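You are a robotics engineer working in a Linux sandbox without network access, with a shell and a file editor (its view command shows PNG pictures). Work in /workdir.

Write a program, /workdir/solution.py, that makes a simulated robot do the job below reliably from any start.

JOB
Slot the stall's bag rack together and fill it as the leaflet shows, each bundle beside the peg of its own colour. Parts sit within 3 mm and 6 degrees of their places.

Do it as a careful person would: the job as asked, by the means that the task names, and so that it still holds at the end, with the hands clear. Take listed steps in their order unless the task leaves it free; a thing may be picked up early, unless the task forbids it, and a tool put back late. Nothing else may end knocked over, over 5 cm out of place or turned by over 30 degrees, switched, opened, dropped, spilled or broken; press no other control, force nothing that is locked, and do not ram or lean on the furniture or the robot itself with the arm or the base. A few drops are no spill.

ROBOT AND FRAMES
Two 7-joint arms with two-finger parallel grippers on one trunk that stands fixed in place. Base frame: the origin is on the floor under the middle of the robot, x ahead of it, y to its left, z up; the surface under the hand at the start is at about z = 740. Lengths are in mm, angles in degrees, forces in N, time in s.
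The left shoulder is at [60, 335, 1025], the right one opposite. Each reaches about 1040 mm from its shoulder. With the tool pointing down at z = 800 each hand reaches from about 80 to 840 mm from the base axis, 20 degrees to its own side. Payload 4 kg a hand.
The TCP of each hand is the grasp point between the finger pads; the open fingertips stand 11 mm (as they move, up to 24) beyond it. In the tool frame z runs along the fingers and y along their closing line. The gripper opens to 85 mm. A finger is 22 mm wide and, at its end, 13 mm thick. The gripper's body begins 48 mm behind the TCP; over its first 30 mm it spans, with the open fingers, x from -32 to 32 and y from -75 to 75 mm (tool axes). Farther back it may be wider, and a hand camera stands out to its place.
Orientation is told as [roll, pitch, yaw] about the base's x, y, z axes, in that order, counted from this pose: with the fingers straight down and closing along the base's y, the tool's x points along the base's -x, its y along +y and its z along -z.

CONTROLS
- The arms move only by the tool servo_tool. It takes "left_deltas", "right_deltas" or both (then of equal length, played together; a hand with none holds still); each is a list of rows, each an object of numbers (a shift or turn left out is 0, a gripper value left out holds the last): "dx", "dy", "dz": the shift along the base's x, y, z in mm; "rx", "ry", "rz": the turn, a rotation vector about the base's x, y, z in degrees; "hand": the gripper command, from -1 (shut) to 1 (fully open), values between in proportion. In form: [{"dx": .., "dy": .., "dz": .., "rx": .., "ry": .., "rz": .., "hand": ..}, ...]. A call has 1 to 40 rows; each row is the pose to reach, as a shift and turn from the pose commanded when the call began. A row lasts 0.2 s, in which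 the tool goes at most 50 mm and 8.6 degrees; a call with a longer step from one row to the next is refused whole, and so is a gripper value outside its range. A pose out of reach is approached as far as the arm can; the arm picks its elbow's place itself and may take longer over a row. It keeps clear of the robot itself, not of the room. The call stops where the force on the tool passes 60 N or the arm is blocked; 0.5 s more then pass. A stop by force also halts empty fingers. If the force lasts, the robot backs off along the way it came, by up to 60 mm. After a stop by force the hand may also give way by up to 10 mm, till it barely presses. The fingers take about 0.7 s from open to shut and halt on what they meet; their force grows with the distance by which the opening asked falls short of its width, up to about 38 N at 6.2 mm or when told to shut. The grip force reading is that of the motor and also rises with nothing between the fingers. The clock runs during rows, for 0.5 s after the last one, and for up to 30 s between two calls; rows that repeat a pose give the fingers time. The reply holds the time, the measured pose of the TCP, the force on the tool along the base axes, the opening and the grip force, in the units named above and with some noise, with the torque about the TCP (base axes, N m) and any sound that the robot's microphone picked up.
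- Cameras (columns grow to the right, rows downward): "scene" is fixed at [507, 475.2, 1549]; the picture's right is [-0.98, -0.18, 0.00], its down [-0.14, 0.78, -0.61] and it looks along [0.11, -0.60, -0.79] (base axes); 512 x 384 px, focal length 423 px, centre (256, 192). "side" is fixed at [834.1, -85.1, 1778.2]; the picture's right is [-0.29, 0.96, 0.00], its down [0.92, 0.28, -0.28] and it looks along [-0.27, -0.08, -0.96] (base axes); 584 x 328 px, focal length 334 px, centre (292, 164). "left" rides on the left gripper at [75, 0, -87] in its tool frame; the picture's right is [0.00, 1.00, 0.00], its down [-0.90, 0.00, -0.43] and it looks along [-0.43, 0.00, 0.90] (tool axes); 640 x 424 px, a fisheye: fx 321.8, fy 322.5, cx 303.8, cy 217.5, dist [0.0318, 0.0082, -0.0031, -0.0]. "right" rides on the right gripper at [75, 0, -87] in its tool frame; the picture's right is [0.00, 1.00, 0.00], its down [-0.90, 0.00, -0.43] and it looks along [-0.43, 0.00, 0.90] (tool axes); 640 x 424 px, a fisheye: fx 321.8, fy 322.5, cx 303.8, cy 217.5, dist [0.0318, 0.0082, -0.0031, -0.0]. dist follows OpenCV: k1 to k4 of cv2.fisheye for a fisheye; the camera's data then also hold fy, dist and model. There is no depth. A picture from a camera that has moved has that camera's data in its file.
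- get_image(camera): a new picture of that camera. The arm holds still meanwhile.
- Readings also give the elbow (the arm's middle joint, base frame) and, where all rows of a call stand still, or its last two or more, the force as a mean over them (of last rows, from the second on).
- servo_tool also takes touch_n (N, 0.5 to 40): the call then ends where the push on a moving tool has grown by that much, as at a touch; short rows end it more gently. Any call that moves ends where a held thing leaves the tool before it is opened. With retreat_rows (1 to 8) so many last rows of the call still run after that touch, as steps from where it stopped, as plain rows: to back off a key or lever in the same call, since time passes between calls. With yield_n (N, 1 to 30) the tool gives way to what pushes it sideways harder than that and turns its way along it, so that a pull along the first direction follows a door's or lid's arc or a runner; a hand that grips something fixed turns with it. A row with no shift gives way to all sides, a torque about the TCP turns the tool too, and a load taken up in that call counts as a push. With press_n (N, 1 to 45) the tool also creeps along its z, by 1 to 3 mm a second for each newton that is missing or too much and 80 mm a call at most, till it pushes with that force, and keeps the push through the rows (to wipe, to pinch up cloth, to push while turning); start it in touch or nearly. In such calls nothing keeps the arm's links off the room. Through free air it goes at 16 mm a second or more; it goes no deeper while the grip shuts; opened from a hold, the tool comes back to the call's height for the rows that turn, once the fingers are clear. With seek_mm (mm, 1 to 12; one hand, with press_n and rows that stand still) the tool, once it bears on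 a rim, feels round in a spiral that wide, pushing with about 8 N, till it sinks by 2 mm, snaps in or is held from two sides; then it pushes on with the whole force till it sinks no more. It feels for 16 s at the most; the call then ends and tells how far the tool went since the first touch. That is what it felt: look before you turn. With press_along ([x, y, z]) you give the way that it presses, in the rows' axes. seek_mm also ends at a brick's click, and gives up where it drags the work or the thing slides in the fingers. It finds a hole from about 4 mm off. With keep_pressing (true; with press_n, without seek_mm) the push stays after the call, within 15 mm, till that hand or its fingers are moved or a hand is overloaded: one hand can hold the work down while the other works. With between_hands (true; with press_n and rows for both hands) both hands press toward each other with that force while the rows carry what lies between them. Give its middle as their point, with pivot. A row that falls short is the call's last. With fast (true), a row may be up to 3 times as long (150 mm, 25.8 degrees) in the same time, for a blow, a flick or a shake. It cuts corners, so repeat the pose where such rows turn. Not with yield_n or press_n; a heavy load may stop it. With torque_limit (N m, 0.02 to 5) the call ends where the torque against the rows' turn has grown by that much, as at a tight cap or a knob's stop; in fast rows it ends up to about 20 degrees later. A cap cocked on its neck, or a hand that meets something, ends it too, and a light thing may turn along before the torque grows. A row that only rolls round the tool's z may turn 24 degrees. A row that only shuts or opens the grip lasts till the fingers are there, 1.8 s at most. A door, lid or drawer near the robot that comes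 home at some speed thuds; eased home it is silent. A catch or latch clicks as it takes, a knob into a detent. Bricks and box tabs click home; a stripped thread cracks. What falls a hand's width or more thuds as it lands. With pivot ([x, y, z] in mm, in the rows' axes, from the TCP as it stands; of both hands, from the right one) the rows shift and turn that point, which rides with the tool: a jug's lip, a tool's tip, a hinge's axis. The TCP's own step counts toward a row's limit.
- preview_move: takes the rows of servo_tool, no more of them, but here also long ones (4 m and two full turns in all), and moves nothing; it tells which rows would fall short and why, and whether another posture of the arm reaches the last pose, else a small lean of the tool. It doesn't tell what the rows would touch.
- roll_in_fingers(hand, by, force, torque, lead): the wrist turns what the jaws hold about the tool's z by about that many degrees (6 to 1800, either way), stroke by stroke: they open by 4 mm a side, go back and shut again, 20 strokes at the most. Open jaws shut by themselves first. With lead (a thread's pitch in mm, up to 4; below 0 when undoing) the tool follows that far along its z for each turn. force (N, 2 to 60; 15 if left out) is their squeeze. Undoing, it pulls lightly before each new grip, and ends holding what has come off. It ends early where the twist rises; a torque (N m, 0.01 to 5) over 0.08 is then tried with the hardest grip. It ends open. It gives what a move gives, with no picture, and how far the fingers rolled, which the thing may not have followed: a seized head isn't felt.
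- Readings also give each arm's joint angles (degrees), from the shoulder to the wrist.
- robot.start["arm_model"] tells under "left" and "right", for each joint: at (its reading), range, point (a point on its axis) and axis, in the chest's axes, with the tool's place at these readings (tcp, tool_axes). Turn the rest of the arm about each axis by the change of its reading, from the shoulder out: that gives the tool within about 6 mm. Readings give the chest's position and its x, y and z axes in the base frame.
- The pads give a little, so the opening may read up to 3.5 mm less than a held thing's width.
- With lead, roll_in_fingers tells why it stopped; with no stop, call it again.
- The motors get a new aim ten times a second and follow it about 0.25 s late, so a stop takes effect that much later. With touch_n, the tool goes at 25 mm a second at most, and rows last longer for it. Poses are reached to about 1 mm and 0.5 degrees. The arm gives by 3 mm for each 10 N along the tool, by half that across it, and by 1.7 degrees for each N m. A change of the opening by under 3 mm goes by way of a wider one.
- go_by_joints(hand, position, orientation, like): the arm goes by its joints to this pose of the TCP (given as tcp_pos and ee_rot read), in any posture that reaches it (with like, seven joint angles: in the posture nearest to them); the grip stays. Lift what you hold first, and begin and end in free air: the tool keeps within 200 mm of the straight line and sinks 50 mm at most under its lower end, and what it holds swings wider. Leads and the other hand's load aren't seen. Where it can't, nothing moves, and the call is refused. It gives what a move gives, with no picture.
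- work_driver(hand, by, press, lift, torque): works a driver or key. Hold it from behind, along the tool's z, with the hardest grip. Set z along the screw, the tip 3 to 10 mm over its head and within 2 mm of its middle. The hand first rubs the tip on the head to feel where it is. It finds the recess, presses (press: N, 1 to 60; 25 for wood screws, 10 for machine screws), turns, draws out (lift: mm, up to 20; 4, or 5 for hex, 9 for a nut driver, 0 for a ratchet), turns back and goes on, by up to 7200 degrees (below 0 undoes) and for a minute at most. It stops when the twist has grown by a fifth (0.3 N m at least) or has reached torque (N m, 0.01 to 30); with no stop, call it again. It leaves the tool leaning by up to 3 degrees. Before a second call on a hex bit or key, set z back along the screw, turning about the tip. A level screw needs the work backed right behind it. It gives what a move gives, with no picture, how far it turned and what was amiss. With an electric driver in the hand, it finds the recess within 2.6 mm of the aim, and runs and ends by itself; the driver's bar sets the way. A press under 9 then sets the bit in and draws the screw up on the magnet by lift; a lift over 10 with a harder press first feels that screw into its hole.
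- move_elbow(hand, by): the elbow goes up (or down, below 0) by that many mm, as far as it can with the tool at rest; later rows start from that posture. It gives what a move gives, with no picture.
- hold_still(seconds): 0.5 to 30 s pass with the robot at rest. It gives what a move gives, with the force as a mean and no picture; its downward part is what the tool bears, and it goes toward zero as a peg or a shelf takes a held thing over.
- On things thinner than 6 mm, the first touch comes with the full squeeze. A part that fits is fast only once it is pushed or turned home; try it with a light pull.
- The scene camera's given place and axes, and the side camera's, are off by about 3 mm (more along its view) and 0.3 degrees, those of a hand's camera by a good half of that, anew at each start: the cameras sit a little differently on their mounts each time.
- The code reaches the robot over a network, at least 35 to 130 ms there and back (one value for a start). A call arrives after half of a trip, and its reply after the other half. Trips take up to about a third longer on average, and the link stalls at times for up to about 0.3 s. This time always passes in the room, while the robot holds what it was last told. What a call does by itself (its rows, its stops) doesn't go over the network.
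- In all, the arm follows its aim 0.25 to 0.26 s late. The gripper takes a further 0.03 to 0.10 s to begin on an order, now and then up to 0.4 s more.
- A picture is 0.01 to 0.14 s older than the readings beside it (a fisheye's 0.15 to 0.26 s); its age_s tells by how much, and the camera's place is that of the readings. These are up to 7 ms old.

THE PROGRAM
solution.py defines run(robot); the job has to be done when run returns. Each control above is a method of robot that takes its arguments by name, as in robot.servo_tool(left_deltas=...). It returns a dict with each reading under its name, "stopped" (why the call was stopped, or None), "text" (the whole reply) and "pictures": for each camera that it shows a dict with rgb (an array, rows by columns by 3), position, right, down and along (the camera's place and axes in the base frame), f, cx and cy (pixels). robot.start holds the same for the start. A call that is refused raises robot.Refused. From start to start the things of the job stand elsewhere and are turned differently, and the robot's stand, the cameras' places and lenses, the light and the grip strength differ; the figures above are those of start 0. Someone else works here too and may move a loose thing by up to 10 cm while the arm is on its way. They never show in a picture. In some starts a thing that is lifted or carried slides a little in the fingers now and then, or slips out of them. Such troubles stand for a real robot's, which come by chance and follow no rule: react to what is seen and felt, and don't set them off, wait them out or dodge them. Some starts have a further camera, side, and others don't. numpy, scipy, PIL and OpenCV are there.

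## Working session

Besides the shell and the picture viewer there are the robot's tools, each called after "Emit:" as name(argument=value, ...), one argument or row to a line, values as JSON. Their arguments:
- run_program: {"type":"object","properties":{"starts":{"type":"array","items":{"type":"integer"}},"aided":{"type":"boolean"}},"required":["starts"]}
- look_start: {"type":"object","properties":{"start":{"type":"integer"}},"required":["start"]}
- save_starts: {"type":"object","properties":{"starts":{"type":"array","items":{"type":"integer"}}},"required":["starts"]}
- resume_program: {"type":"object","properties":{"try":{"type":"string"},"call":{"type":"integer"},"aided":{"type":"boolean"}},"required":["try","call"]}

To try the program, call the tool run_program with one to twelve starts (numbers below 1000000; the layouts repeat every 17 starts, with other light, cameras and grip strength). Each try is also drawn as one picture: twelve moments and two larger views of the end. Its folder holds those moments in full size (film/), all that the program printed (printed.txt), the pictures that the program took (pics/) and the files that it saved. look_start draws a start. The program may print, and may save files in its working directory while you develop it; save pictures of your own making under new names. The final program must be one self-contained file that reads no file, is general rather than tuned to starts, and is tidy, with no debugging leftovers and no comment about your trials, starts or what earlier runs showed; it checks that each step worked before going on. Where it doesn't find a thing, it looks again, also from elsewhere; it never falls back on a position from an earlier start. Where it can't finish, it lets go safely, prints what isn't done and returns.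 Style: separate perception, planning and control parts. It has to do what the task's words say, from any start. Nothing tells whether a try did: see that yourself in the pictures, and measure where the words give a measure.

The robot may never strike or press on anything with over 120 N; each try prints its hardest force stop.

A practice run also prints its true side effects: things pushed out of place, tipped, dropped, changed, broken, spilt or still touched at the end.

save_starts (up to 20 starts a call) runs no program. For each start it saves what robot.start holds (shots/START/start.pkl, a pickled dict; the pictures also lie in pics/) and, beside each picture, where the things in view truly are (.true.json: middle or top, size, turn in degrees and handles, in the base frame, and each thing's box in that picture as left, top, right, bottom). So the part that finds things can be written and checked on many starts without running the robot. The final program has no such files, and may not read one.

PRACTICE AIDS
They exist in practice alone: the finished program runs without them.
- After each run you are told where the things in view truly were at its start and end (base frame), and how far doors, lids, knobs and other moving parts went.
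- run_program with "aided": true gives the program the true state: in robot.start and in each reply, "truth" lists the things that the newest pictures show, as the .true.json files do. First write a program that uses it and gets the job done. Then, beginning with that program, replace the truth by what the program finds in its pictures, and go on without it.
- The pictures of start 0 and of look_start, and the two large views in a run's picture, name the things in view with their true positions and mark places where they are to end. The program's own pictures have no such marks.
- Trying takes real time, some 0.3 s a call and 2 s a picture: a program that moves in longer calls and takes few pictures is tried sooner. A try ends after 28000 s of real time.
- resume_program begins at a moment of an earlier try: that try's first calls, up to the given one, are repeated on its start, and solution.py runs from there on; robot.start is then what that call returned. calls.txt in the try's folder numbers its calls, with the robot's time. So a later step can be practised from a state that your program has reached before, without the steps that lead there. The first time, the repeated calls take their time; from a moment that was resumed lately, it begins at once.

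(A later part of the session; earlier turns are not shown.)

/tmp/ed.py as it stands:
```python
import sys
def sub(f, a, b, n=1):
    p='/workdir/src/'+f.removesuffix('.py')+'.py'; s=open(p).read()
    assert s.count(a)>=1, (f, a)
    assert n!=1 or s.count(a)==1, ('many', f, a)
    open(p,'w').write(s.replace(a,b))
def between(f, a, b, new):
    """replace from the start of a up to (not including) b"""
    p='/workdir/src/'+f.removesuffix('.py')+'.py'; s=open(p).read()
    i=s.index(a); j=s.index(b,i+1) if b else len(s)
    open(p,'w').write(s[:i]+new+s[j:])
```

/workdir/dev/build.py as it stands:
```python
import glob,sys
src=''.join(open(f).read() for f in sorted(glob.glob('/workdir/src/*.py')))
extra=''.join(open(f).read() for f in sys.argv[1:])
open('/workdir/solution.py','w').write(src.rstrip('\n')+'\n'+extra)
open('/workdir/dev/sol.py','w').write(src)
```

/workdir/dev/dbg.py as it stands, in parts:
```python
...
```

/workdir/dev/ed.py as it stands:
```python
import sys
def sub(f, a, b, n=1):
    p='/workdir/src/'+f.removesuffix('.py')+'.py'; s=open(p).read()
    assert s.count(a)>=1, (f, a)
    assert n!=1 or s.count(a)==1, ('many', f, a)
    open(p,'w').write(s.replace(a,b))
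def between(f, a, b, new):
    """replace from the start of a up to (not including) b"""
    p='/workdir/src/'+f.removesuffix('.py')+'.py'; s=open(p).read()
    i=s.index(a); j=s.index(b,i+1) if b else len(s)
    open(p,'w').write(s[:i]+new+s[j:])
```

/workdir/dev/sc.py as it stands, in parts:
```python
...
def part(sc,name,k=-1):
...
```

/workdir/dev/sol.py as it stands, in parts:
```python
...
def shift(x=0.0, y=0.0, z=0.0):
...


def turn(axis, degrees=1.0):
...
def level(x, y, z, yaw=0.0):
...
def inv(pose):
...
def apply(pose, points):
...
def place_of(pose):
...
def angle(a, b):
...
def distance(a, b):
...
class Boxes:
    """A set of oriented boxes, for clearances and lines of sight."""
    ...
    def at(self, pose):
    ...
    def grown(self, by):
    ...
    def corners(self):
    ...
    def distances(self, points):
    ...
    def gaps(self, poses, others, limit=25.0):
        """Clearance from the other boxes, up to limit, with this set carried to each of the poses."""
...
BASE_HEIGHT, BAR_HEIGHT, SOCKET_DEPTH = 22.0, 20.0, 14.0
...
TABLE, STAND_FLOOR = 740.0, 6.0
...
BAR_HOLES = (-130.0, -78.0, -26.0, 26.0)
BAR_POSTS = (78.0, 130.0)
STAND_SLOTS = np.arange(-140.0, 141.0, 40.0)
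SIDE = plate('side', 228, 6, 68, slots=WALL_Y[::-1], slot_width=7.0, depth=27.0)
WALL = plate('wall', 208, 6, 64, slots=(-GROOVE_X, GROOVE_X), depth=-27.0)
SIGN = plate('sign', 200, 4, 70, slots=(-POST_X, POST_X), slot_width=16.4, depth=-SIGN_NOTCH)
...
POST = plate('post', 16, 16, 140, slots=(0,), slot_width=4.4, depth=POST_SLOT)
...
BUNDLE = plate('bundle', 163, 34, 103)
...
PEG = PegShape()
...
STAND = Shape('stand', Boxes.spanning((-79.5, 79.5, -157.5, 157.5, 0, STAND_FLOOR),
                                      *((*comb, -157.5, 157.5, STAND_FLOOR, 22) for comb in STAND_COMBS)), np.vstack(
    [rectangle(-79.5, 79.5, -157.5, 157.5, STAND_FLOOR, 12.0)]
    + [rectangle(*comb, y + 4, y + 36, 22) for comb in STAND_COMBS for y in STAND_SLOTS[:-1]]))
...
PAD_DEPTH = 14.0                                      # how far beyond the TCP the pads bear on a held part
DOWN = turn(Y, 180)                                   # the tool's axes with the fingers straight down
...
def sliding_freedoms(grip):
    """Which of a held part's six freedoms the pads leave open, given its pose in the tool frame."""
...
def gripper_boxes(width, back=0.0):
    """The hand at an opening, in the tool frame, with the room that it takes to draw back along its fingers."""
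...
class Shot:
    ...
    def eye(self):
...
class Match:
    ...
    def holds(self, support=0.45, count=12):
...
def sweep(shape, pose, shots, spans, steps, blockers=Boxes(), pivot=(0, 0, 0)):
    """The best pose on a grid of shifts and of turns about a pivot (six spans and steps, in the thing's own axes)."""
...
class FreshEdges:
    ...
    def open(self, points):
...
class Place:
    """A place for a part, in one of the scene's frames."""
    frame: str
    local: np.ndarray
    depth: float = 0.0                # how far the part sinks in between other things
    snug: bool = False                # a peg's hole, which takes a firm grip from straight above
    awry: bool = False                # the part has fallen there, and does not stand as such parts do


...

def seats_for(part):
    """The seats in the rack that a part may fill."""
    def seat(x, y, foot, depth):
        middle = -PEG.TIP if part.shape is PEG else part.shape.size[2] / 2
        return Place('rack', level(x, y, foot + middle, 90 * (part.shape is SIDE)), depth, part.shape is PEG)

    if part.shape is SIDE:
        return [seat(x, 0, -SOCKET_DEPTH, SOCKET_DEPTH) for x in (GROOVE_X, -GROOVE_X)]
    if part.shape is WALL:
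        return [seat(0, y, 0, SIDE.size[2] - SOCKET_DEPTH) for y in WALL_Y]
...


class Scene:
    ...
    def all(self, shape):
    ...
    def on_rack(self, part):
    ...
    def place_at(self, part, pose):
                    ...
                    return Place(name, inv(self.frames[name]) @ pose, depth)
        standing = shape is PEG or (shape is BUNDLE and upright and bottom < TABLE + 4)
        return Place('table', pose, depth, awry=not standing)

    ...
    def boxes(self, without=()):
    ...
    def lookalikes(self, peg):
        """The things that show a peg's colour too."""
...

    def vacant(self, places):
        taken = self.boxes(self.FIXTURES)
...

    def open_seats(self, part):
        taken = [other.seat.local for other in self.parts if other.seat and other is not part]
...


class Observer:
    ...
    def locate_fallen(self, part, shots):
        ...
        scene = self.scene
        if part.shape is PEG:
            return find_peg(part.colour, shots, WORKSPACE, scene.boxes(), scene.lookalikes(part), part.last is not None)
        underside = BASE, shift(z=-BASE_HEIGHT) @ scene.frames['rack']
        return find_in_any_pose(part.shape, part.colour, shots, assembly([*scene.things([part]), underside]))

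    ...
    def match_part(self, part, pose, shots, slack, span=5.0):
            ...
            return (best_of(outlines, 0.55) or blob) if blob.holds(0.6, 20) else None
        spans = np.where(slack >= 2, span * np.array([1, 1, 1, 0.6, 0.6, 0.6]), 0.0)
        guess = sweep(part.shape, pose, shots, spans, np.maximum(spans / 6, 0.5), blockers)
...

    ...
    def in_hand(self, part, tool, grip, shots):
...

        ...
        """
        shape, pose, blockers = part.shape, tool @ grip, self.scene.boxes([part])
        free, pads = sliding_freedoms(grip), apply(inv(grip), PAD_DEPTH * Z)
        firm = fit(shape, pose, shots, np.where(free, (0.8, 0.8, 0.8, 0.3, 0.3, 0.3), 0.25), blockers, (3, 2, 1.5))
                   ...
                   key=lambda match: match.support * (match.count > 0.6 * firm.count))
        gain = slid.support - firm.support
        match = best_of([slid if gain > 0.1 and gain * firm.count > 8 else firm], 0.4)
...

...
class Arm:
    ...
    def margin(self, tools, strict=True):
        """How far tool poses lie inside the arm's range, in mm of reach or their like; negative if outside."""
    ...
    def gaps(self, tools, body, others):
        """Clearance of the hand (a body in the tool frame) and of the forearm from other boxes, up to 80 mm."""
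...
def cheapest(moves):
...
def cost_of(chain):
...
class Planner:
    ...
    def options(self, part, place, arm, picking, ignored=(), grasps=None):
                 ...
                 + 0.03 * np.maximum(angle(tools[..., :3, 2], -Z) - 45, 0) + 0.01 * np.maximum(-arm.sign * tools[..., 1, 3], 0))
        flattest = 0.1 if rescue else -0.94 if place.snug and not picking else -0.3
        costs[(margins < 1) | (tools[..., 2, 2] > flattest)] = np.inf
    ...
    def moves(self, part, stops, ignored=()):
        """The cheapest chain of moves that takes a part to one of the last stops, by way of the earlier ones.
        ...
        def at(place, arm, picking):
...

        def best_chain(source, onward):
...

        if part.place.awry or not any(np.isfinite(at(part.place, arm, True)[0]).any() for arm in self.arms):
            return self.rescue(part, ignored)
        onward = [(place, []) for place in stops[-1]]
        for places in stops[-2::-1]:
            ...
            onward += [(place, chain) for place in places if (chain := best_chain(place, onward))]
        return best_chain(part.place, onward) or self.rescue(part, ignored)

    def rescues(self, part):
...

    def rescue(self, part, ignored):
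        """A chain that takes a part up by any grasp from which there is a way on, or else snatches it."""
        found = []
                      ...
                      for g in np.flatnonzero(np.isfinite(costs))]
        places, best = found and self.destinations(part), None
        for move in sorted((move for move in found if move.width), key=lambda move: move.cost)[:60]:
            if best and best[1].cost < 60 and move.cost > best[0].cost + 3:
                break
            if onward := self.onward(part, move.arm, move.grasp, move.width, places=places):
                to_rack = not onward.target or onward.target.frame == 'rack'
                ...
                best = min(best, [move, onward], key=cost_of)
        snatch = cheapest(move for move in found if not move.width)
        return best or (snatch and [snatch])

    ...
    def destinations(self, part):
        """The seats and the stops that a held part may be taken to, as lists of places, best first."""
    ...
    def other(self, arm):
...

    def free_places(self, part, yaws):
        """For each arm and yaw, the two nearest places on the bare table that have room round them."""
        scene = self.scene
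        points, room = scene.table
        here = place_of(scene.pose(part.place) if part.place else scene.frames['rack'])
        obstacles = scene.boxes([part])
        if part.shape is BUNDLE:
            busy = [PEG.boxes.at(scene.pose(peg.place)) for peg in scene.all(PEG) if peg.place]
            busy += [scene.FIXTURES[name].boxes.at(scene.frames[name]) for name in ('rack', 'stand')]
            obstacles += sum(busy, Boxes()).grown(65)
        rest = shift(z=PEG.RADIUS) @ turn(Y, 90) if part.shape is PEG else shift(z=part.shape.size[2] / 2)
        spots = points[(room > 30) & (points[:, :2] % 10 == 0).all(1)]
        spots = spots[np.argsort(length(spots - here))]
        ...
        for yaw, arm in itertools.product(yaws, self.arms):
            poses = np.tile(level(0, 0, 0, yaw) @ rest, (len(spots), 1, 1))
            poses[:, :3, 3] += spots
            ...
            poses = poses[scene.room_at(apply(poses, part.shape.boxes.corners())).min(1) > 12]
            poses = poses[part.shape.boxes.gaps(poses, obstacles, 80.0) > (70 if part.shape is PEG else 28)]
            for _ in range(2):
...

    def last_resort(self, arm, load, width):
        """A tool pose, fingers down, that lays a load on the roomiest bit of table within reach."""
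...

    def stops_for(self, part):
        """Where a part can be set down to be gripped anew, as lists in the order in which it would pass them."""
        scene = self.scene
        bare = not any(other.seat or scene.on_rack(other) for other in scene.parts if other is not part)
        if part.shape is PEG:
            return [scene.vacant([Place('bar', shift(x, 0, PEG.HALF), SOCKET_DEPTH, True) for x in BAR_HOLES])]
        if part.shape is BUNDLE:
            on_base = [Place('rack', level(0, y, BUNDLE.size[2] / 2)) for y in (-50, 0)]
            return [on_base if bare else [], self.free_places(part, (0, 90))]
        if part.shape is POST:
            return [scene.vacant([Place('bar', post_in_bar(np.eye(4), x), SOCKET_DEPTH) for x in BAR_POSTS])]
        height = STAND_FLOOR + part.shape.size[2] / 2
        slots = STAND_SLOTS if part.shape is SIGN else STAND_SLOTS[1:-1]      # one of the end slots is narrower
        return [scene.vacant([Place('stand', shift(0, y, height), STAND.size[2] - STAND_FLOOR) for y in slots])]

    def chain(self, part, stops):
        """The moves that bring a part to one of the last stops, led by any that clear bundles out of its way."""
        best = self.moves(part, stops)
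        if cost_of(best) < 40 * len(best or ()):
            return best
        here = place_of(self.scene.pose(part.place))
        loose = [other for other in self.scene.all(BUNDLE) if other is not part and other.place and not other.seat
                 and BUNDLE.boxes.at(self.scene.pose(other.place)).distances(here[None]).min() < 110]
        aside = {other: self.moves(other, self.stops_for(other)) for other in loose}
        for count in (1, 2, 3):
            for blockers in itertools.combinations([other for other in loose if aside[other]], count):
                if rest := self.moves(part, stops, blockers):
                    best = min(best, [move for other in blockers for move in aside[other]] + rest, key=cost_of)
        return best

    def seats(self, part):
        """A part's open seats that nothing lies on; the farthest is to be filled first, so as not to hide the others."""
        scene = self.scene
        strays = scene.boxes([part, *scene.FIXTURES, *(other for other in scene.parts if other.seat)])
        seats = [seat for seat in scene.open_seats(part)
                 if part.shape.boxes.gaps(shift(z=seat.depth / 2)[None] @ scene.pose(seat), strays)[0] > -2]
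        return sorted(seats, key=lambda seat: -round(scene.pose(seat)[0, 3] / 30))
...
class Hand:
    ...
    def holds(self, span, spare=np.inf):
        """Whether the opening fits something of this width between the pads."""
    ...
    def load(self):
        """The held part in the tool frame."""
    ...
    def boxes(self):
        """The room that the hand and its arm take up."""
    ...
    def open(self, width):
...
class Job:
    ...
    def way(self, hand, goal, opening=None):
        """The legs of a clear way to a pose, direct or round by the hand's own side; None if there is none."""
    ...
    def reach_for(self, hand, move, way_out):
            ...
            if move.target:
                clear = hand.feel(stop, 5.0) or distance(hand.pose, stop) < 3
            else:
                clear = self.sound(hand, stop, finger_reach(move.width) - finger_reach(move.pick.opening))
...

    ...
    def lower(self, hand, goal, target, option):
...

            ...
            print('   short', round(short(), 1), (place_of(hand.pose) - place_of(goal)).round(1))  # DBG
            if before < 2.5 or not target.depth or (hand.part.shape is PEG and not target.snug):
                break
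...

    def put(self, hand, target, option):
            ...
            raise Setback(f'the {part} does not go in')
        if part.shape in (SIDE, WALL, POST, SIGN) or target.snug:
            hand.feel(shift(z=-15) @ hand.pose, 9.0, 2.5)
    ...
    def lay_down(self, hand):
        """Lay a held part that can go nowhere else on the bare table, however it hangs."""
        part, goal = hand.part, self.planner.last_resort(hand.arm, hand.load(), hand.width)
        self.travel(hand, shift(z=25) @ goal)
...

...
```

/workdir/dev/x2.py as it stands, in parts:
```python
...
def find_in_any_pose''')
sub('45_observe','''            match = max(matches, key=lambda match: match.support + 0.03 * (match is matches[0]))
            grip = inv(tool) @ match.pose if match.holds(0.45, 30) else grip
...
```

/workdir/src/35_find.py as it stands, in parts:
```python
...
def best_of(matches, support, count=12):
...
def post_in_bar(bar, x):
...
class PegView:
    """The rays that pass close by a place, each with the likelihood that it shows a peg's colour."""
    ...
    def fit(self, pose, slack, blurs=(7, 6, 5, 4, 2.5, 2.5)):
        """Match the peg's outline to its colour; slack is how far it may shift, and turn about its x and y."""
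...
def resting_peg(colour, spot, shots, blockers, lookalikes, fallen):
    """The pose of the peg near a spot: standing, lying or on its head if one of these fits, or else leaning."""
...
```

```bash
cd /workdir/dev; cat > /tmp/e.py <<'EOF'
from ed import *
# pegs: rival resting poses
between('45_observe', """        if part.shape is PEG:
            view = PegView(""", """        spans = np.where(slack >= 2""", """        if part.shape is PEG:
            return match_peg(part.colour, pose, shots, slack, blockers, self.scene.lookalikes(part))
""")
s=open('/workdir/src/35_find.py').read()
open('/workdir/src/35_find.py','w').write(s+'''

def match_peg(colour, pose, shots, slack, blockers, lookalikes):
    """Fit a peg that should rest near a pose, but may have fallen over there; None if its colour is not seen."""
    view = PegView(colour, place_of(pose), shots, blockers, lookalikes)
    blob = view.fit(pose, np.r_[abs(pose[:3, :3]) @ slack[:3], slack[3:5]])
    if not blob.holds(0.6, 20):
        return None
    outline = max((fit(PEG, guess, shots, slack, blockers, prior=pose) for guess in (pose, blob.pose)),
                  key=lambda match: match.support)
    if outline.support < 0.85:
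        rival = resting_peg(colour, place_of(blob.pose), shots, blockers, lookalikes, False)
        if rival.support > blob.support - 0.01 and angle(rival.pose[:3, 2], pose[:3, 2]) > 20:
            edges = fit(PEG, rival.pose, shots, np.array([1.5, 1.5, 1.5, 3, 3, 0]), blockers, (3, 2, 1.5))
            if edges.holds(outline.support + 0.1, 20):
                return edges
    return best_of([outline], 0.55) or blob
''')
between('45_observe', """        shape, pose, blockers = part.shape, tool @ grip, self.scene.boxes([part])
        free, pads =""", """        gain = slid""", """        def slid_along(freedoms):
            sinking = freedoms[:3] * -pose[2, :3]
            guesses = [sweep(shape, pose @ shift(*sunk * sinking), shots, freedoms * 8, np.ones(6), blockers, pads)
                       for sunk in ((0,) if shape is PEG else (0, 14, 28))]
            return max((fit(shape, guess, shots, np.where(freedoms, 3.0, 0.25), blockers, (3, 2, 1.5)) for guess in guesses),
                       key=lambda match: match.support * (match.count > 0.6 * firm.count))

        shape, pose, blockers = part.shape, tool @ grip, self.scene.boxes([part])
        free, pads = sliding_freedoms(grip), apply(inv(grip), PAD_DEPTH * Z)
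        firm = fit(shape, pose, shots, np.where(free, (0.8, 0.8, 0.8, 0.3, 0.3, 0.3), 0.25), blockers, (3, 2, 1.5))
        slid = slid_along(free)
        if shape is PEG and angle(slid.pose[:3, 2], pose[:3, 2]) < 6.5:        # too little to tell on so short a thing
            slid = slid_along(free & (np.arange(6) < 3))
""")
# lay down
between('55_plan', "    def last_resort", "    def stops_for", '''    def last_resort(self, arm, part, grip, width):
        """A tool pose that lays a held part on the roomiest bit of table within reach; a peg is laid on its side."""
        points, room = self.scene.table
        things, body = self.scene.boxes(), part.shape.boxes.at(grip) + gripper_boxes(width)
        lean = 50 * (part.shape is PEG and abs(grip[2, 2]) > 0.7)
        poses = np.tile(turn(Z, 180) @ DOWN @ turn(Y, lean), (len(points), 1, 1))
        poses[:, :3, 3] = points - [*apply(poses[0], place_of(grip))[:2], apply(poses[0], body.corners())[:, 2].min()]
        margins = np.minimum(arm.margin(poses), arm.margin(shift(z=100) @ poses))
        merits = np.minimum(np.minimum(room, things.distances(points).min(1)), 170) + 10 * np.minimum(margins - 20, 0)
        best = np.argsort(-merits)[:900:3]
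        return poses[best[np.argmax(merits[best] + 5 * np.minimum(body.gaps(poses[best], things, 25.0), 25))]]

''')
sub('70_job', "self.planner.last_resort(hand.arm, hand.load(), hand.width)", "self.planner.last_resort(hand.arm, hand.part, hand.grip, hand.width)")
sub('70_job', "distance(hand.pose, stop) < 3\n", "distance(hand.pose, stop) < 4.5\n")
# posts aside
sub('40_scene', "standing = shape is PEG or (shape is BUNDLE and upright and bottom < TABLE + 4)", "standing = shape is PEG or (shape in (POST, BUNDLE) and upright and bottom < TABLE + 4)")
between('40_scene', "    def vacant", "    def open_seats", '''    def vacant(self, places, part=None):
        """Those of some places that are empty, but for a part that lies awry there."""
        taken = self.boxes([*self.FIXTURES, *([part] if part and part.place and part.place.awry else [])])
        return [place for place in places
                if place.frame in self.frames and taken.distances(place_of(self.pose(place))[None]).min(initial=99) > 5]

''')
between('55_plan', "    def free_places", "        spots = points[(room", '''    def free_places(self, part, yaws):
        """For each arm and yaw, the two nearest places where a part can stand on the table and is in nothing's way."""
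        scene = self.scene
        points, room = scene.table
        here = place_of(scene.pose(part.place) if part.place else scene.frames['rack'])
        busy = [PEG.boxes.at(scene.pose(peg.place)) for peg in scene.all(PEG) if peg.place]
        busy += [scene.FIXTURES[name].boxes.at(scene.frames[name]) for name in ('rack', 'stand') if name in scene.frames]
        obstacles = scene.boxes([part]) + sum(busy, Boxes()).grown(65)
''')
sub('55_plan', "np.tile(level(0, 0, 0, yaw) @ rest, (len(spots), 1, 1))", "np.tile(level(0, 0, part.shape.size[2] / 2, yaw), (len(spots), 1, 1))")
sub('55_plan', "> (70 if part.shape is PEG else 28)]", "> (50 if part.shape is POST else 28)]")
between('55_plan', "    def stops_for", "    def seats", '''    def stops_for(self, part):
        """Where a part can be set down to be gripped anew, as lists in the order in which it would pass them."""
        scene = self.scene
        if part.shape is PEG:
            return [scene.vacant([Place('bar', shift(x, 0, PEG.HALF), SOCKET_DEPTH) for x in BAR_HOLES])]
        if part.shape is BUNDLE:
            bare = not any(other.seat or scene.on_rack(other) for other in scene.parts if other is not part)
            on_base = [Place('rack', level(0, y, BUNDLE.size[2] / 2)) for y in (-50, 0)]
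            return [on_base if bare else [], self.free_places(part, (0, 90))]
        if part.shape is POST:
            sockets = [Place('bar', post_in_bar(np.eye(4), x), SOCKET_DEPTH) for x in BAR_POSTS]
            return [scene.vacant(sockets, part) or self.free_places(part, (0,))]
        height, depth = STAND_FLOOR + part.shape.size[2] / 2, STAND.size[2] - STAND_FLOOR
        slots = STAND_SLOTS if part.shape is SIGN else STAND_SLOTS[1:-1]      # one of the end slots is narrower
        return [scene.vacant([Place('stand', shift(0, y, height), depth) for y in slots], part)]

    def chain(self, part, stops):
        """The moves that bring a part to one of the last stops, led by any that clear bundles or posts out of its way."""
        def near(shape, places):
            spots = np.reshape([place_of(self.scene.pose(place)) for place in places], (-1, 3))
            return [other for other in self.scene.all(shape) if other is not part and other.place and not other.seat
                    and shape.boxes.at(self.scene.pose(other.place)).distances(spots).min(initial=np.inf) < 110]

        best = self.moves(part, stops)
        if cost_of(best) < 32 * len(best or ()):
            return best
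        loose = near(BUNDLE, [part.place]) + near(POST, [part.place, *stops[-1][:1]])
        aside = {other: self.moves(other, self.stops_for(other)) for other in loose}
        for count in (1, 2, 3):
            for blockers in itertools.combinations([other for other in loose if aside[other]], count):
                clearing = [move for other in blockers for move in aside[other]]
                if cost_of(clearing) + 12 < cost_of(best) and (rest := self.moves(part, stops, blockers)):
                    best = min(best, clearing + rest, key=cost_of)
        return best

''')
# snug == peg in a hole
sub('40_scene', "    snug: bool = False                # a peg's hole, which takes a firm grip from straight above\n", "")
sub('40_scene', "90 * (part.shape is SIDE)), depth, part.shape is PEG)", "90 * (part.shape is SIDE)), depth)")
sub('55_plan', "-0.94 if place.snug and not picking else -0.3", "-0.94 if part.shape is PEG and not picking else -0.3")
sub('70_job', "if before < 2.5 or not target.depth or (hand.part.shape is PEG and not target.snug):", "if before < 2.5 or not target.depth:")
sub('70_job', "if part.shape in (SIDE, WALL, POST, SIGN) or target.snug:", "if part.shape is not BUNDLE:")
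# no pointless rescues
sub('55_plan', """            return self.rescue(part, ignored)
        onward""", """            return self.rescue(part, ignored, False)
        onward""")
sub('55_plan', """        return best_chain(part.place, onward) or self.rescue(part, ignored)
""", """        stored = part.place.frame in ('bar', 'stand') and part.place.depth > 6 and self.scene.pose(part.place)[2, 2] > 0.97
        return best_chain(part.place, onward) or self.rescue(part, ignored, stored)
""")
sub('55_plan', '''    def rescue(self, part, ignored):
        """A chain that takes a part up by any grasp from which there is a way on, or else snatches it."""''', '''    def rescue(self, part, ignored, stored):
        """A chain that takes a part up by any grasp from which there is a way on, or else snatches it.

        For a part that is well stored already, only a way to its seat is of any use.
        """''')
sub('55_plan', """        places, best = found and self.destinations(part), None
""", """        (seats, stops), best = self.destinations(part) if found else ([], []), None
""")
sub('55_plan', "move.width, places=places):", "move.width, places=(seats, [] if stored else stops)):")
sub('55_plan', "snatch = cheapest(move for move in found if not move.width)", "snatch = cheapest(move for move in found if not move.width and not stored)")
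EOF
python3 /tmp/e.py; cd ..; python3 dev/build.py; grep -n "snug" src/*.py; cat dev/r4.py dev/fake.py; cat dev/pg.py
```

```text
from fake import *
def layscene(s):
    L=pickle.load(open(f'lay{s}.pkl','rb')); sc=Scene()
    sc.frames.update(rack=L['rack'],bar=L['bar'],leaflet=L['leaf'])
    P=np.array([place_of(p) for n,p in L['PL']]); sc.frames['stand']=level((P[:,0].max()+P[:,0].min())/2,np.median(P[:,1]),740,90)
    for n,shp in {'side':SIDE,'wall':WALL,'sign':SIGN}.items():
        for part,p in zip(sc.all(shp),[p for k,p in L['PL'] if k==n]): part.place=sc.place_at(part,p)
    for part,p in zip(sc.all(POST),L['posts']): part.place=sc.place_at(part,p)
    for part in sc.all(PEG): part.place=sc.place_at(part,L['pegs'][part.colour])
    for part in sc.all(BUNDLE): part.place=sc.place_at(part,L['B'][part.colour])
    sc.table=L['table']; return sc
if __name__=='__main__':
  for s in eval(sys.argv[1]):
    sc=layscene(s); job,rb=fakejob(sc); t0=time.time(); aw=[str(p) for p in sc.parts if p.place.awry]
    ok,out=play(job,rb,lambda:not sc.due(),45)
    print(s,ok,len(out),'t',round(rb.t),'cpu',round(time.time()-t0),aw); 
    for o in out:
        if 'rack' not in o and '> bar' not in o: print('     ',o[:140])
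from r1 import *
from scipy.spatial.transform import Rotation as R
import builtins, traceback
class Fake:
    class Refused(Exception): pass
    def __init__(s):
        am=eval(open('arm_model0.txt').read()); s.arms={k:Arm(k,am[k],np.array([0,0,1025.])) for k in('left','right')}
        s.pose={k:a.parked() for k,a in s.arms.items()}; s.w={'left':85.,'right':85.}; s.t=0; s.grab={'left':0,'right':0}; s.spin={k:float(a.posture(s.pose[k])[2]) for k,a in s.arms.items()}
        s.start=s.rep(); s.start['arm_model']=am; s.start['chest position']=[0,0,1025.]; s.minm=99
    def rep(s):
        r=dict(t=round(s.t,1),stopped=None,pictures={})
        for k,a in s.arms.items():
            p=s.pose[k]; r[k+'_tcp_pos']=place_of(p).tolist(); r[k+'_ee_rot']=R.from_matrix((p@DOWN)[:3,:3]).as_euler('xyz',degrees=True).tolist(); r[k+'_width']=s.w[k]; r[k+'_wrist_force']=[0,0,0]
            w,b,sp,f=a.posture(p); r[k+'_elbow']=(w-f).tolist(); r[k+'_joint angles']=[0,20,0,90,0,b,-a.sign*s.spin[k]]
        return r
    def servo_tool(s,left_deltas=None,right_deltas=None,**o):
        for k,rows in (('left',left_deltas),('right',right_deltas)):
            if not rows: continue
            assert 1<=len(rows)<=40; p0=s.pose[k]; last=p0; a=s.arms[k]
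            for r in rows:
                p=turn([r.get('rx',0),r.get('ry',0),r.get('rz',0)])@p0; p[:3,3]=place_of(p0)+[r.get('dx',0),r.get('dy',0),r.get('dz',0)]
                assert distance(p,last)<=50.01 and turned_between(np.array([p,last]))[0]<=8.61,'long row'
                last=p; s.spin[k]+=wrap(float(a.posture(p)[2])-s.spin[k]); s.minm=min(s.minm,a.margin(p,strict=False),170-abs(s.spin[k]))
                if 'hand' in r: s.w[k]=max((r['hand']+1)*42.5,s.grab[k] if r['hand']<-.99 else 0)
            s.pose[k]=last
        s.t+=0.5+0.2*len(left_deltas or right_deltas); return s.rep()
def _gbj(s,hand,position,orientation,like):
    p=np.eye(4); p[:3,:3]=R.from_euler('xyz',orientation,degrees=True).as_matrix(); p=p@DOWN; p[:3,3]=position; s.pose[hand]=p; s.spin[hand]=float(s.arms[hand].posture(p)[2]); builtins.print('      (by joints)'); return s.rep()
Fake.go_by_joints=_gbj
def fakejob(sc):
    rb=Fake(); job=Job(rb); job.scene=sc; job.observer=Observer(sc); job.planner=Planner(sc,[job.left.arm,job.right.arm]); ob=job.observer
    Hand.look=lambda self:None
    ob.confirm=lambda *a:True; ob.in_hand=lambda p,t,g,s:g; ob.register=lambda n,s,h:s
    ob.examine=lambda p,t,g,s: g@turn(X,180) if p.shape is BUNDLE and g[2,2]>0 else g
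    def cp(part,place,shots,**k):
        part.place=place; part.seat=place if any(distance(sc.pose(s),sc.pose(place))<1 for s in seats_for(part)) else None; return True
    ob.check_place=cp
    def lower(hand,goal,target,option): return hand.glide(shift(z=option.drop)@goal)
    job.lower=lower
    job.sound=lambda hand,goal,g: hand.glide(goal)
    return job,rb
def play(job,rb,until,most=8,verbose=True):
    sol.print=lambda *a:None; out=[]; M=[]; sc=job.scene; fails=0
    for _ in range(most):
        if until(): return True,out
        def make(m):
            out.append(md(sc,m)); M.append(m); rb.grab[m.arm.side]=m.width or 19*(m.slide is None); Job.make(job,m)
        job.make=make; rb.minm=99
        try: job.step([])
        except Setback as e:
            out.append('  SETBACK '+str(e))
            if 'no way was' in str(e): break
            for p in sc.parts:
                if p.shape is PEG and not p.place and not p.held and p.last is not None:
                    a=p.last[:3,2]; P=level(*p.last[:2,3],749.5,np.degrees(np.arctan2(a[1],a[0])))@turn(Y,90)
                    if 'slid' in str(e): P=shift(*-14*unit(M[-1].slide)*(not M[-1].drag))@P
                    p.place=sc.place_at(p,P)
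        if rb.minm<0: out.append('  MARGIN %.0f'%rb.minm)
    return until(),out
if __name__=='__main__':
  for n in eval(sys.argv[1]):
    try: sc,arms=fallscene(n)
    except FileNotFoundError: continue
    for p in sc.parts:
        if not p.place: p.place=p.seat=Place('table',shift(2000,2000+200*sc.parts.index(p),800))
    aw=[p for p in sc.parts if p.place.awry]; job,rb=fakejob(sc); t0=time.time()
    ok,out=play(job,rb,lambda:all(p.seat or (p.place and not p.place.awry and p not in sc.due()) for p in aw))
    print(n,ok,'t',round(rb.t),'cpu',round(time.time()-t0)); print('\n'.join('    '+o[:150] for o in out))
from sc import *
from fake import *
C=[('018_start60',449,'orange peg'),('018_start60',486,'orange peg'),('018_start68',760,'red peg'),('018_start73',521,'purple peg'),('018_start73',592,'red peg'),('018_start78',635,'red peg'),('018_start78',673,'red peg'),('018_start80',782,'green peg')]
for k in eval(sys.argv[1]):
    run,i,name=C[k]; sc,arms=scn(run,i); p=part(sc,name); job,rb=fakejob(sc); t0=time.time(); print(k,place_of(sc.pose(p.place)).round(),sc.pose(p.place)[:3,2].round(1))
    try: ok,out=play(job,rb,lambda:p.seat or not p.place and not p.held,most=6)
    except Exception: traceback.print_exc(); continue
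    print('  ',p,ok,'t',round(rb.t),'cpu',round(time.time()-t0)); print('\n'.join('    '+o[:150] for o in out))
```

```bash
cd /workdir; ls; ls dev; wc -l src/*.py; cat dev/rp.py
```

```text
dev
pics
runs
shots
solution.py
src
start0
tt.py
v
arm_model0.txt
b1.py
b2.py
ba.py
ba2.py
ba3.py
build.py
d.sh
d1.py
d2.py
dbg.py
drop.py
e1.py
e2.py
e3.py
e4.py
e5.py
e6.py
e7.py
e8.py
ed.py
f1.py
f2.py
f3.py
f4.py
fake.py
fall0.pkl
fall1.pkl
fall10.pkl
fall11.pkl
fall12.pkl
fall13.pkl
fall15.pkl
fall16.pkl
fall2.pkl
fall3.pkl
fall4.pkl
fall5.pkl
fall6.pkl
fall7.pkl
fall8.pkl
fall9.pkl
fl.py
g1.py
g2.py
g3.py
g4.py
g5.py
g6.py
g7.py
jb.py
k1.py
k10.py
k11.py
k12.py
k13.py
k2.py
k3.py
k4.py
k5.py
k6.py
k7.py
k8.py
k9.py
keep
lay0.pkl
lay1.pkl
lay10.pkl
lay11.pkl
lay12.pkl
lay13.pkl
lay14.pkl
lay15.pkl
lay16.pkl
lay2.pkl
lay3.pkl
lay4.pkl
lay5.pkl
lay6.pkl
lay7.pkl
lay8.pkl
lay9.pkl
lib0.py
mkev.py
mkset.py
moved.py
n.py
nr.py
nr2.py
nr3.py
nr4.py
o1.py
o2.py
o3.py
o4.py
o5.py
o6.py
p1.py
pg.py
plan1.py
plan2.py
plan3.py
plan4.py
q0.py
q1.py
q2.py
q3.py
q4.py
q5.py
r1.py
r2.py
r3.py
r4.py
r5.py
r6.py
rp.py
run_survey.py
s2.py
s3.py
sc.py
slides.py
sm1.py
sol.py
sol_010.py
src_bak1
src_bak2
src_bak3
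src_bak4
src_bak5
sv.py
t1.py
t2.py
t3.py
t4.py
t9.py
v1.py
vw.py
w1.py
w2.py
w3.py
w4.py
w5.py
wrap.py
x1.py
x2.py
x3.py
    18 src/00_head.py
   155 src/10_geom.py
   200 src/20_shapes.py
   218 src/30_vision.py
   309 src/35_find.py
   162 src/37_fallen.py
   160 src/40_scene.py
   225 src/45_observe.py
   107 src/50_reach.py
   653 src/55_plan.py
   143 src/60_control.py
   455 src/70_job.py
  2805 total
from dbg import *
def loadlog(run):
    f=sorted(glob.glob(f'/workdir/runs/{run}*/log.pkl'))[-1] if not run.startswith('/') else run
    log=pickle.load(open(f,'rb'))
    for _,_,rep in log:
        for p in (rep.get('pictures') or {}).values(): p['rgb']=cv2.imdecode(p['rgb'],1)
    return log
class End(Exception): pass
class Replay:
    class Refused(Exception): pass
    def __init__(s,log,stop=None,strict=True): s.log=log; s.start=log[0][2]; s.i=0; s.stop=stop or len(log)-1; s.strict=strict
    def __getattr__(s,name):
        def call(**kw):
            if s.i>=s.stop: raise End
            s.i+=1; n,k,rep=s.log[s.i]
            if n!=name or set(k)!=set(kw) or (name=='get_image' and k!=kw): raise End(f'diverged at {s.i}: {n} {list(k)} vs {name} {list(kw)}')
            return rep
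        return call
def replay(run,stop=None,quiet=True):
    """job state just before call stop+1"""
    import builtins
    r=Replay(loadlog(run),stop); job=Job(r)
    sol.print=(lambda *a,**k:None) if quiet else (lambda *a,**k:builtins.print('[%d]'%r.i,*a))
    try: job.do()
    except End as e:
        if e.args: print(e)
    except Setback as e: print('Setback',e)
    sol.print=builtins.print
    return job,r
def calls(run,stop=None):
    """replay and collect every match_part call: (index, part, pose, shots, slack, blockers, span, match, kind, truth)"""
    import builtins,inspect
    r=Replay(loadlog(run),stop); job=Job(r); out=[]; orig=Observer.match_part
    def mp(self,part,pose,shots,slack,blockers,span=0.0):
        m=orig(self,part,pose,shots,slack,blockers,span)
        tr=[t for k in (r.i-1,r.i) for t in (r.log[k][2].get('truth') or [])] if r.log[r.i-1][0]=='get_image' else r.log[r.i][2].get('truth')
        out.append(dict(i=r.i,part=copy.copy(part),pose=pose,shots=shots,slack=slack,blockers=blockers,span=span,match=m,kind=inspect.stack()[1].function,truth=tr,look=self.scene.lookalikes(part) if part.shape is PEG else None,hands={h.side:h.pose for h in (job.left,job.right)},rack=self.scene.frames['rack']))
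        return m
    Observer.match_part=mp; sol.print=lambda *a,**k:None
    try: job.do()
    except (End,Setback) as e: print('end',r.i,e)
    Observer.match_part=orig; sol.print=builtins.print
    for c in out:
        c['shape']=c['part'].shape.name; c['colour']=c['part'].colour; del c['part']
    return out
SHAPES={s.name:s for s in (SIDE,WALL,SIGN,POST,BUNDLE,PEG)}
def show(c,poses=None,half=110,k=2,gamma=.8):
    ims=[]; shp=SHAPES[c['shape']]
    poses=poses or [c['match'].pose if c['match'] else c['pose']]
    for sh in c['shots']:
        u,v=sh.project(place_of(poses[0]))[0]; H,W=sh.rgb.shape[:2]; u=np.clip(u,half,W-half); v=np.clip(v,half,H-half)
        im=draw(sh,[(shp,p,col) for p,col in zip(poses,((0,255,255),(255,0,255)))],k=k,blockers=c['blockers'],crop=(u-half,u+half,v-half,v+half),gamma=gamma)
        im=cv2.resize(im,(int(2*half*k),)*2); cv2.putText(im,f"{c['i']} {c['kind']}",(5,18),0,.6,(255,255,0),2); ims.append(im)
    return ims
NAMES={'side':'slotted side','wall':'cross wall','sign':'stall sign','post':'sign post','peg':'marker peg','bundle':'bag bundle'}
def dataset(*runs):
    for run in runs:
        for c in pickle.load(open(f'/tmp/set_{run}.pkl','rb')):
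            c['run']=run; c['get']=lambda c=c:[Shot(s['pic'],s['boxes'],s['pose']) for s in c['shots']]
            ts=[t for t in c['truth'] or [] if NAMES[c['shape']] in t['name'] and (c['shape'] not in('peg','bundle') or c['colour'] in t['name'])]
            c['t']=min(ts,key=lambda t:length(t['centre']-place_of(c['pose'])),default=None)
            yield c
def terr(c,pose):
    t=c['t']
    if t is None or pose is None: return None
    ctr=apply(pose,[0,0,-7]) if c['shape']=='peg' else place_of(pose)
    return np.r_[(ctr-t['centre'])@pose[:3,:3],angle(pose[:3,2],Z)-t['tilt']]
def fmt(v): return '-' if v is None else '['+' '.join('%.1f'%x for x in v)+']'
def pose_of(rep,s):
    roll,pitch,yaw=rep[f'{s}_ee_rot']; return shift(*rep[f'{s}_tcp_pos'])@turn(Z,yaw)@turn(Y,pitch)@turn(X,roll)@DOWN
def rawlog(run):
    out=[]
    for name in sorted(glob.glob(sorted(glob.glob(f'/workdir/runs/{run}*'))[-1]+'/log*.pkl')):
        f=open(name,'rb')
        try:
            while True: out.append(pickle.load(f))
        except Exception: pass
    return out
def pic(log,i):
    p=dict(list(log[i][2]['pictures'].values())[0]); p['rgb']=cv2.imdecode(p['rgb'],1); return p
def tr(log,i,name=''): return [t for t in log[i][2].get('truth') or [] if name in t['name']]
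class Ev:
    def __init__(s,log,e,run): s.log,s.e,s.i,s.name,s.run=log,e,e['i'],e['name'],run
    def unpack(s,v,scene):
        k=v[0]
        if k=='shot':
            p=dict(s.log[v[1][0]][2]['pictures'][v[1][1]]); p['rgb']=cv2.imdecode(p['rgb'],1)
            sh=Shot(p,Boxes(v[3],v[4]),v[2]); sh._i=v[1]; return sh
        if k=='part': return scene.parts[v[1]]
        if k=='boxes': return Boxes(v[1],v[2])
        if k=='place': return Place(**v[1])
        if k=='match': return Match(**v[1])
        if k=='shape': return SHAPES[v[1]]
        if k=='list': return [s.unpack(x,scene) for x in v[1]]
        return v[1]
    def scene(s,which='scene'):
        sc=Scene(); d=s.e[which]; sc.frames=dict(d['frames'])
        for p,(a,b,h) in zip(sc.parts,d['parts']): p.place=s.unpack(a,sc); p.seat=p.place if b[0]=='place' else None; p.held=h
        for p,l in zip(sc.parts,d.get('last',())): p.last=l
        return sc
    def load(s):
        sc=s.scene(); return sc,Observer(sc),[s.unpack(a,sc) for a in s.e['args']]
    def part(s):
        return next((Scene().parts[a[1]] for a in s.e['args'] if a[0]=='part'),None)
    def truth(s,part,near):
        ts=[t for k in (s.i-1,s.i) for t in tr(s.log,k,NAMES[part.shape.name]) if part.shape not in (PEG,BUNDLE) or part.colour in t['name']]
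        t=min(ts,key=lambda t:length(t['centre']-near),default=None)
        return t if t and length(t['centre']-near)<40 else None
def events(runs,*names):
    for run in runs.split():
        log=rawlog(run)
        for e in pickle.load(open(sorted(glob.glob(f'/workdir/runs/{run}*'))[-1]+'/events.pkl','rb')):
            if not names or e['name'] in names: yield Ev(log,e,run)
R10='010_start5 010_start0 010_start13 010_start2 010_start3 010_start12'
```

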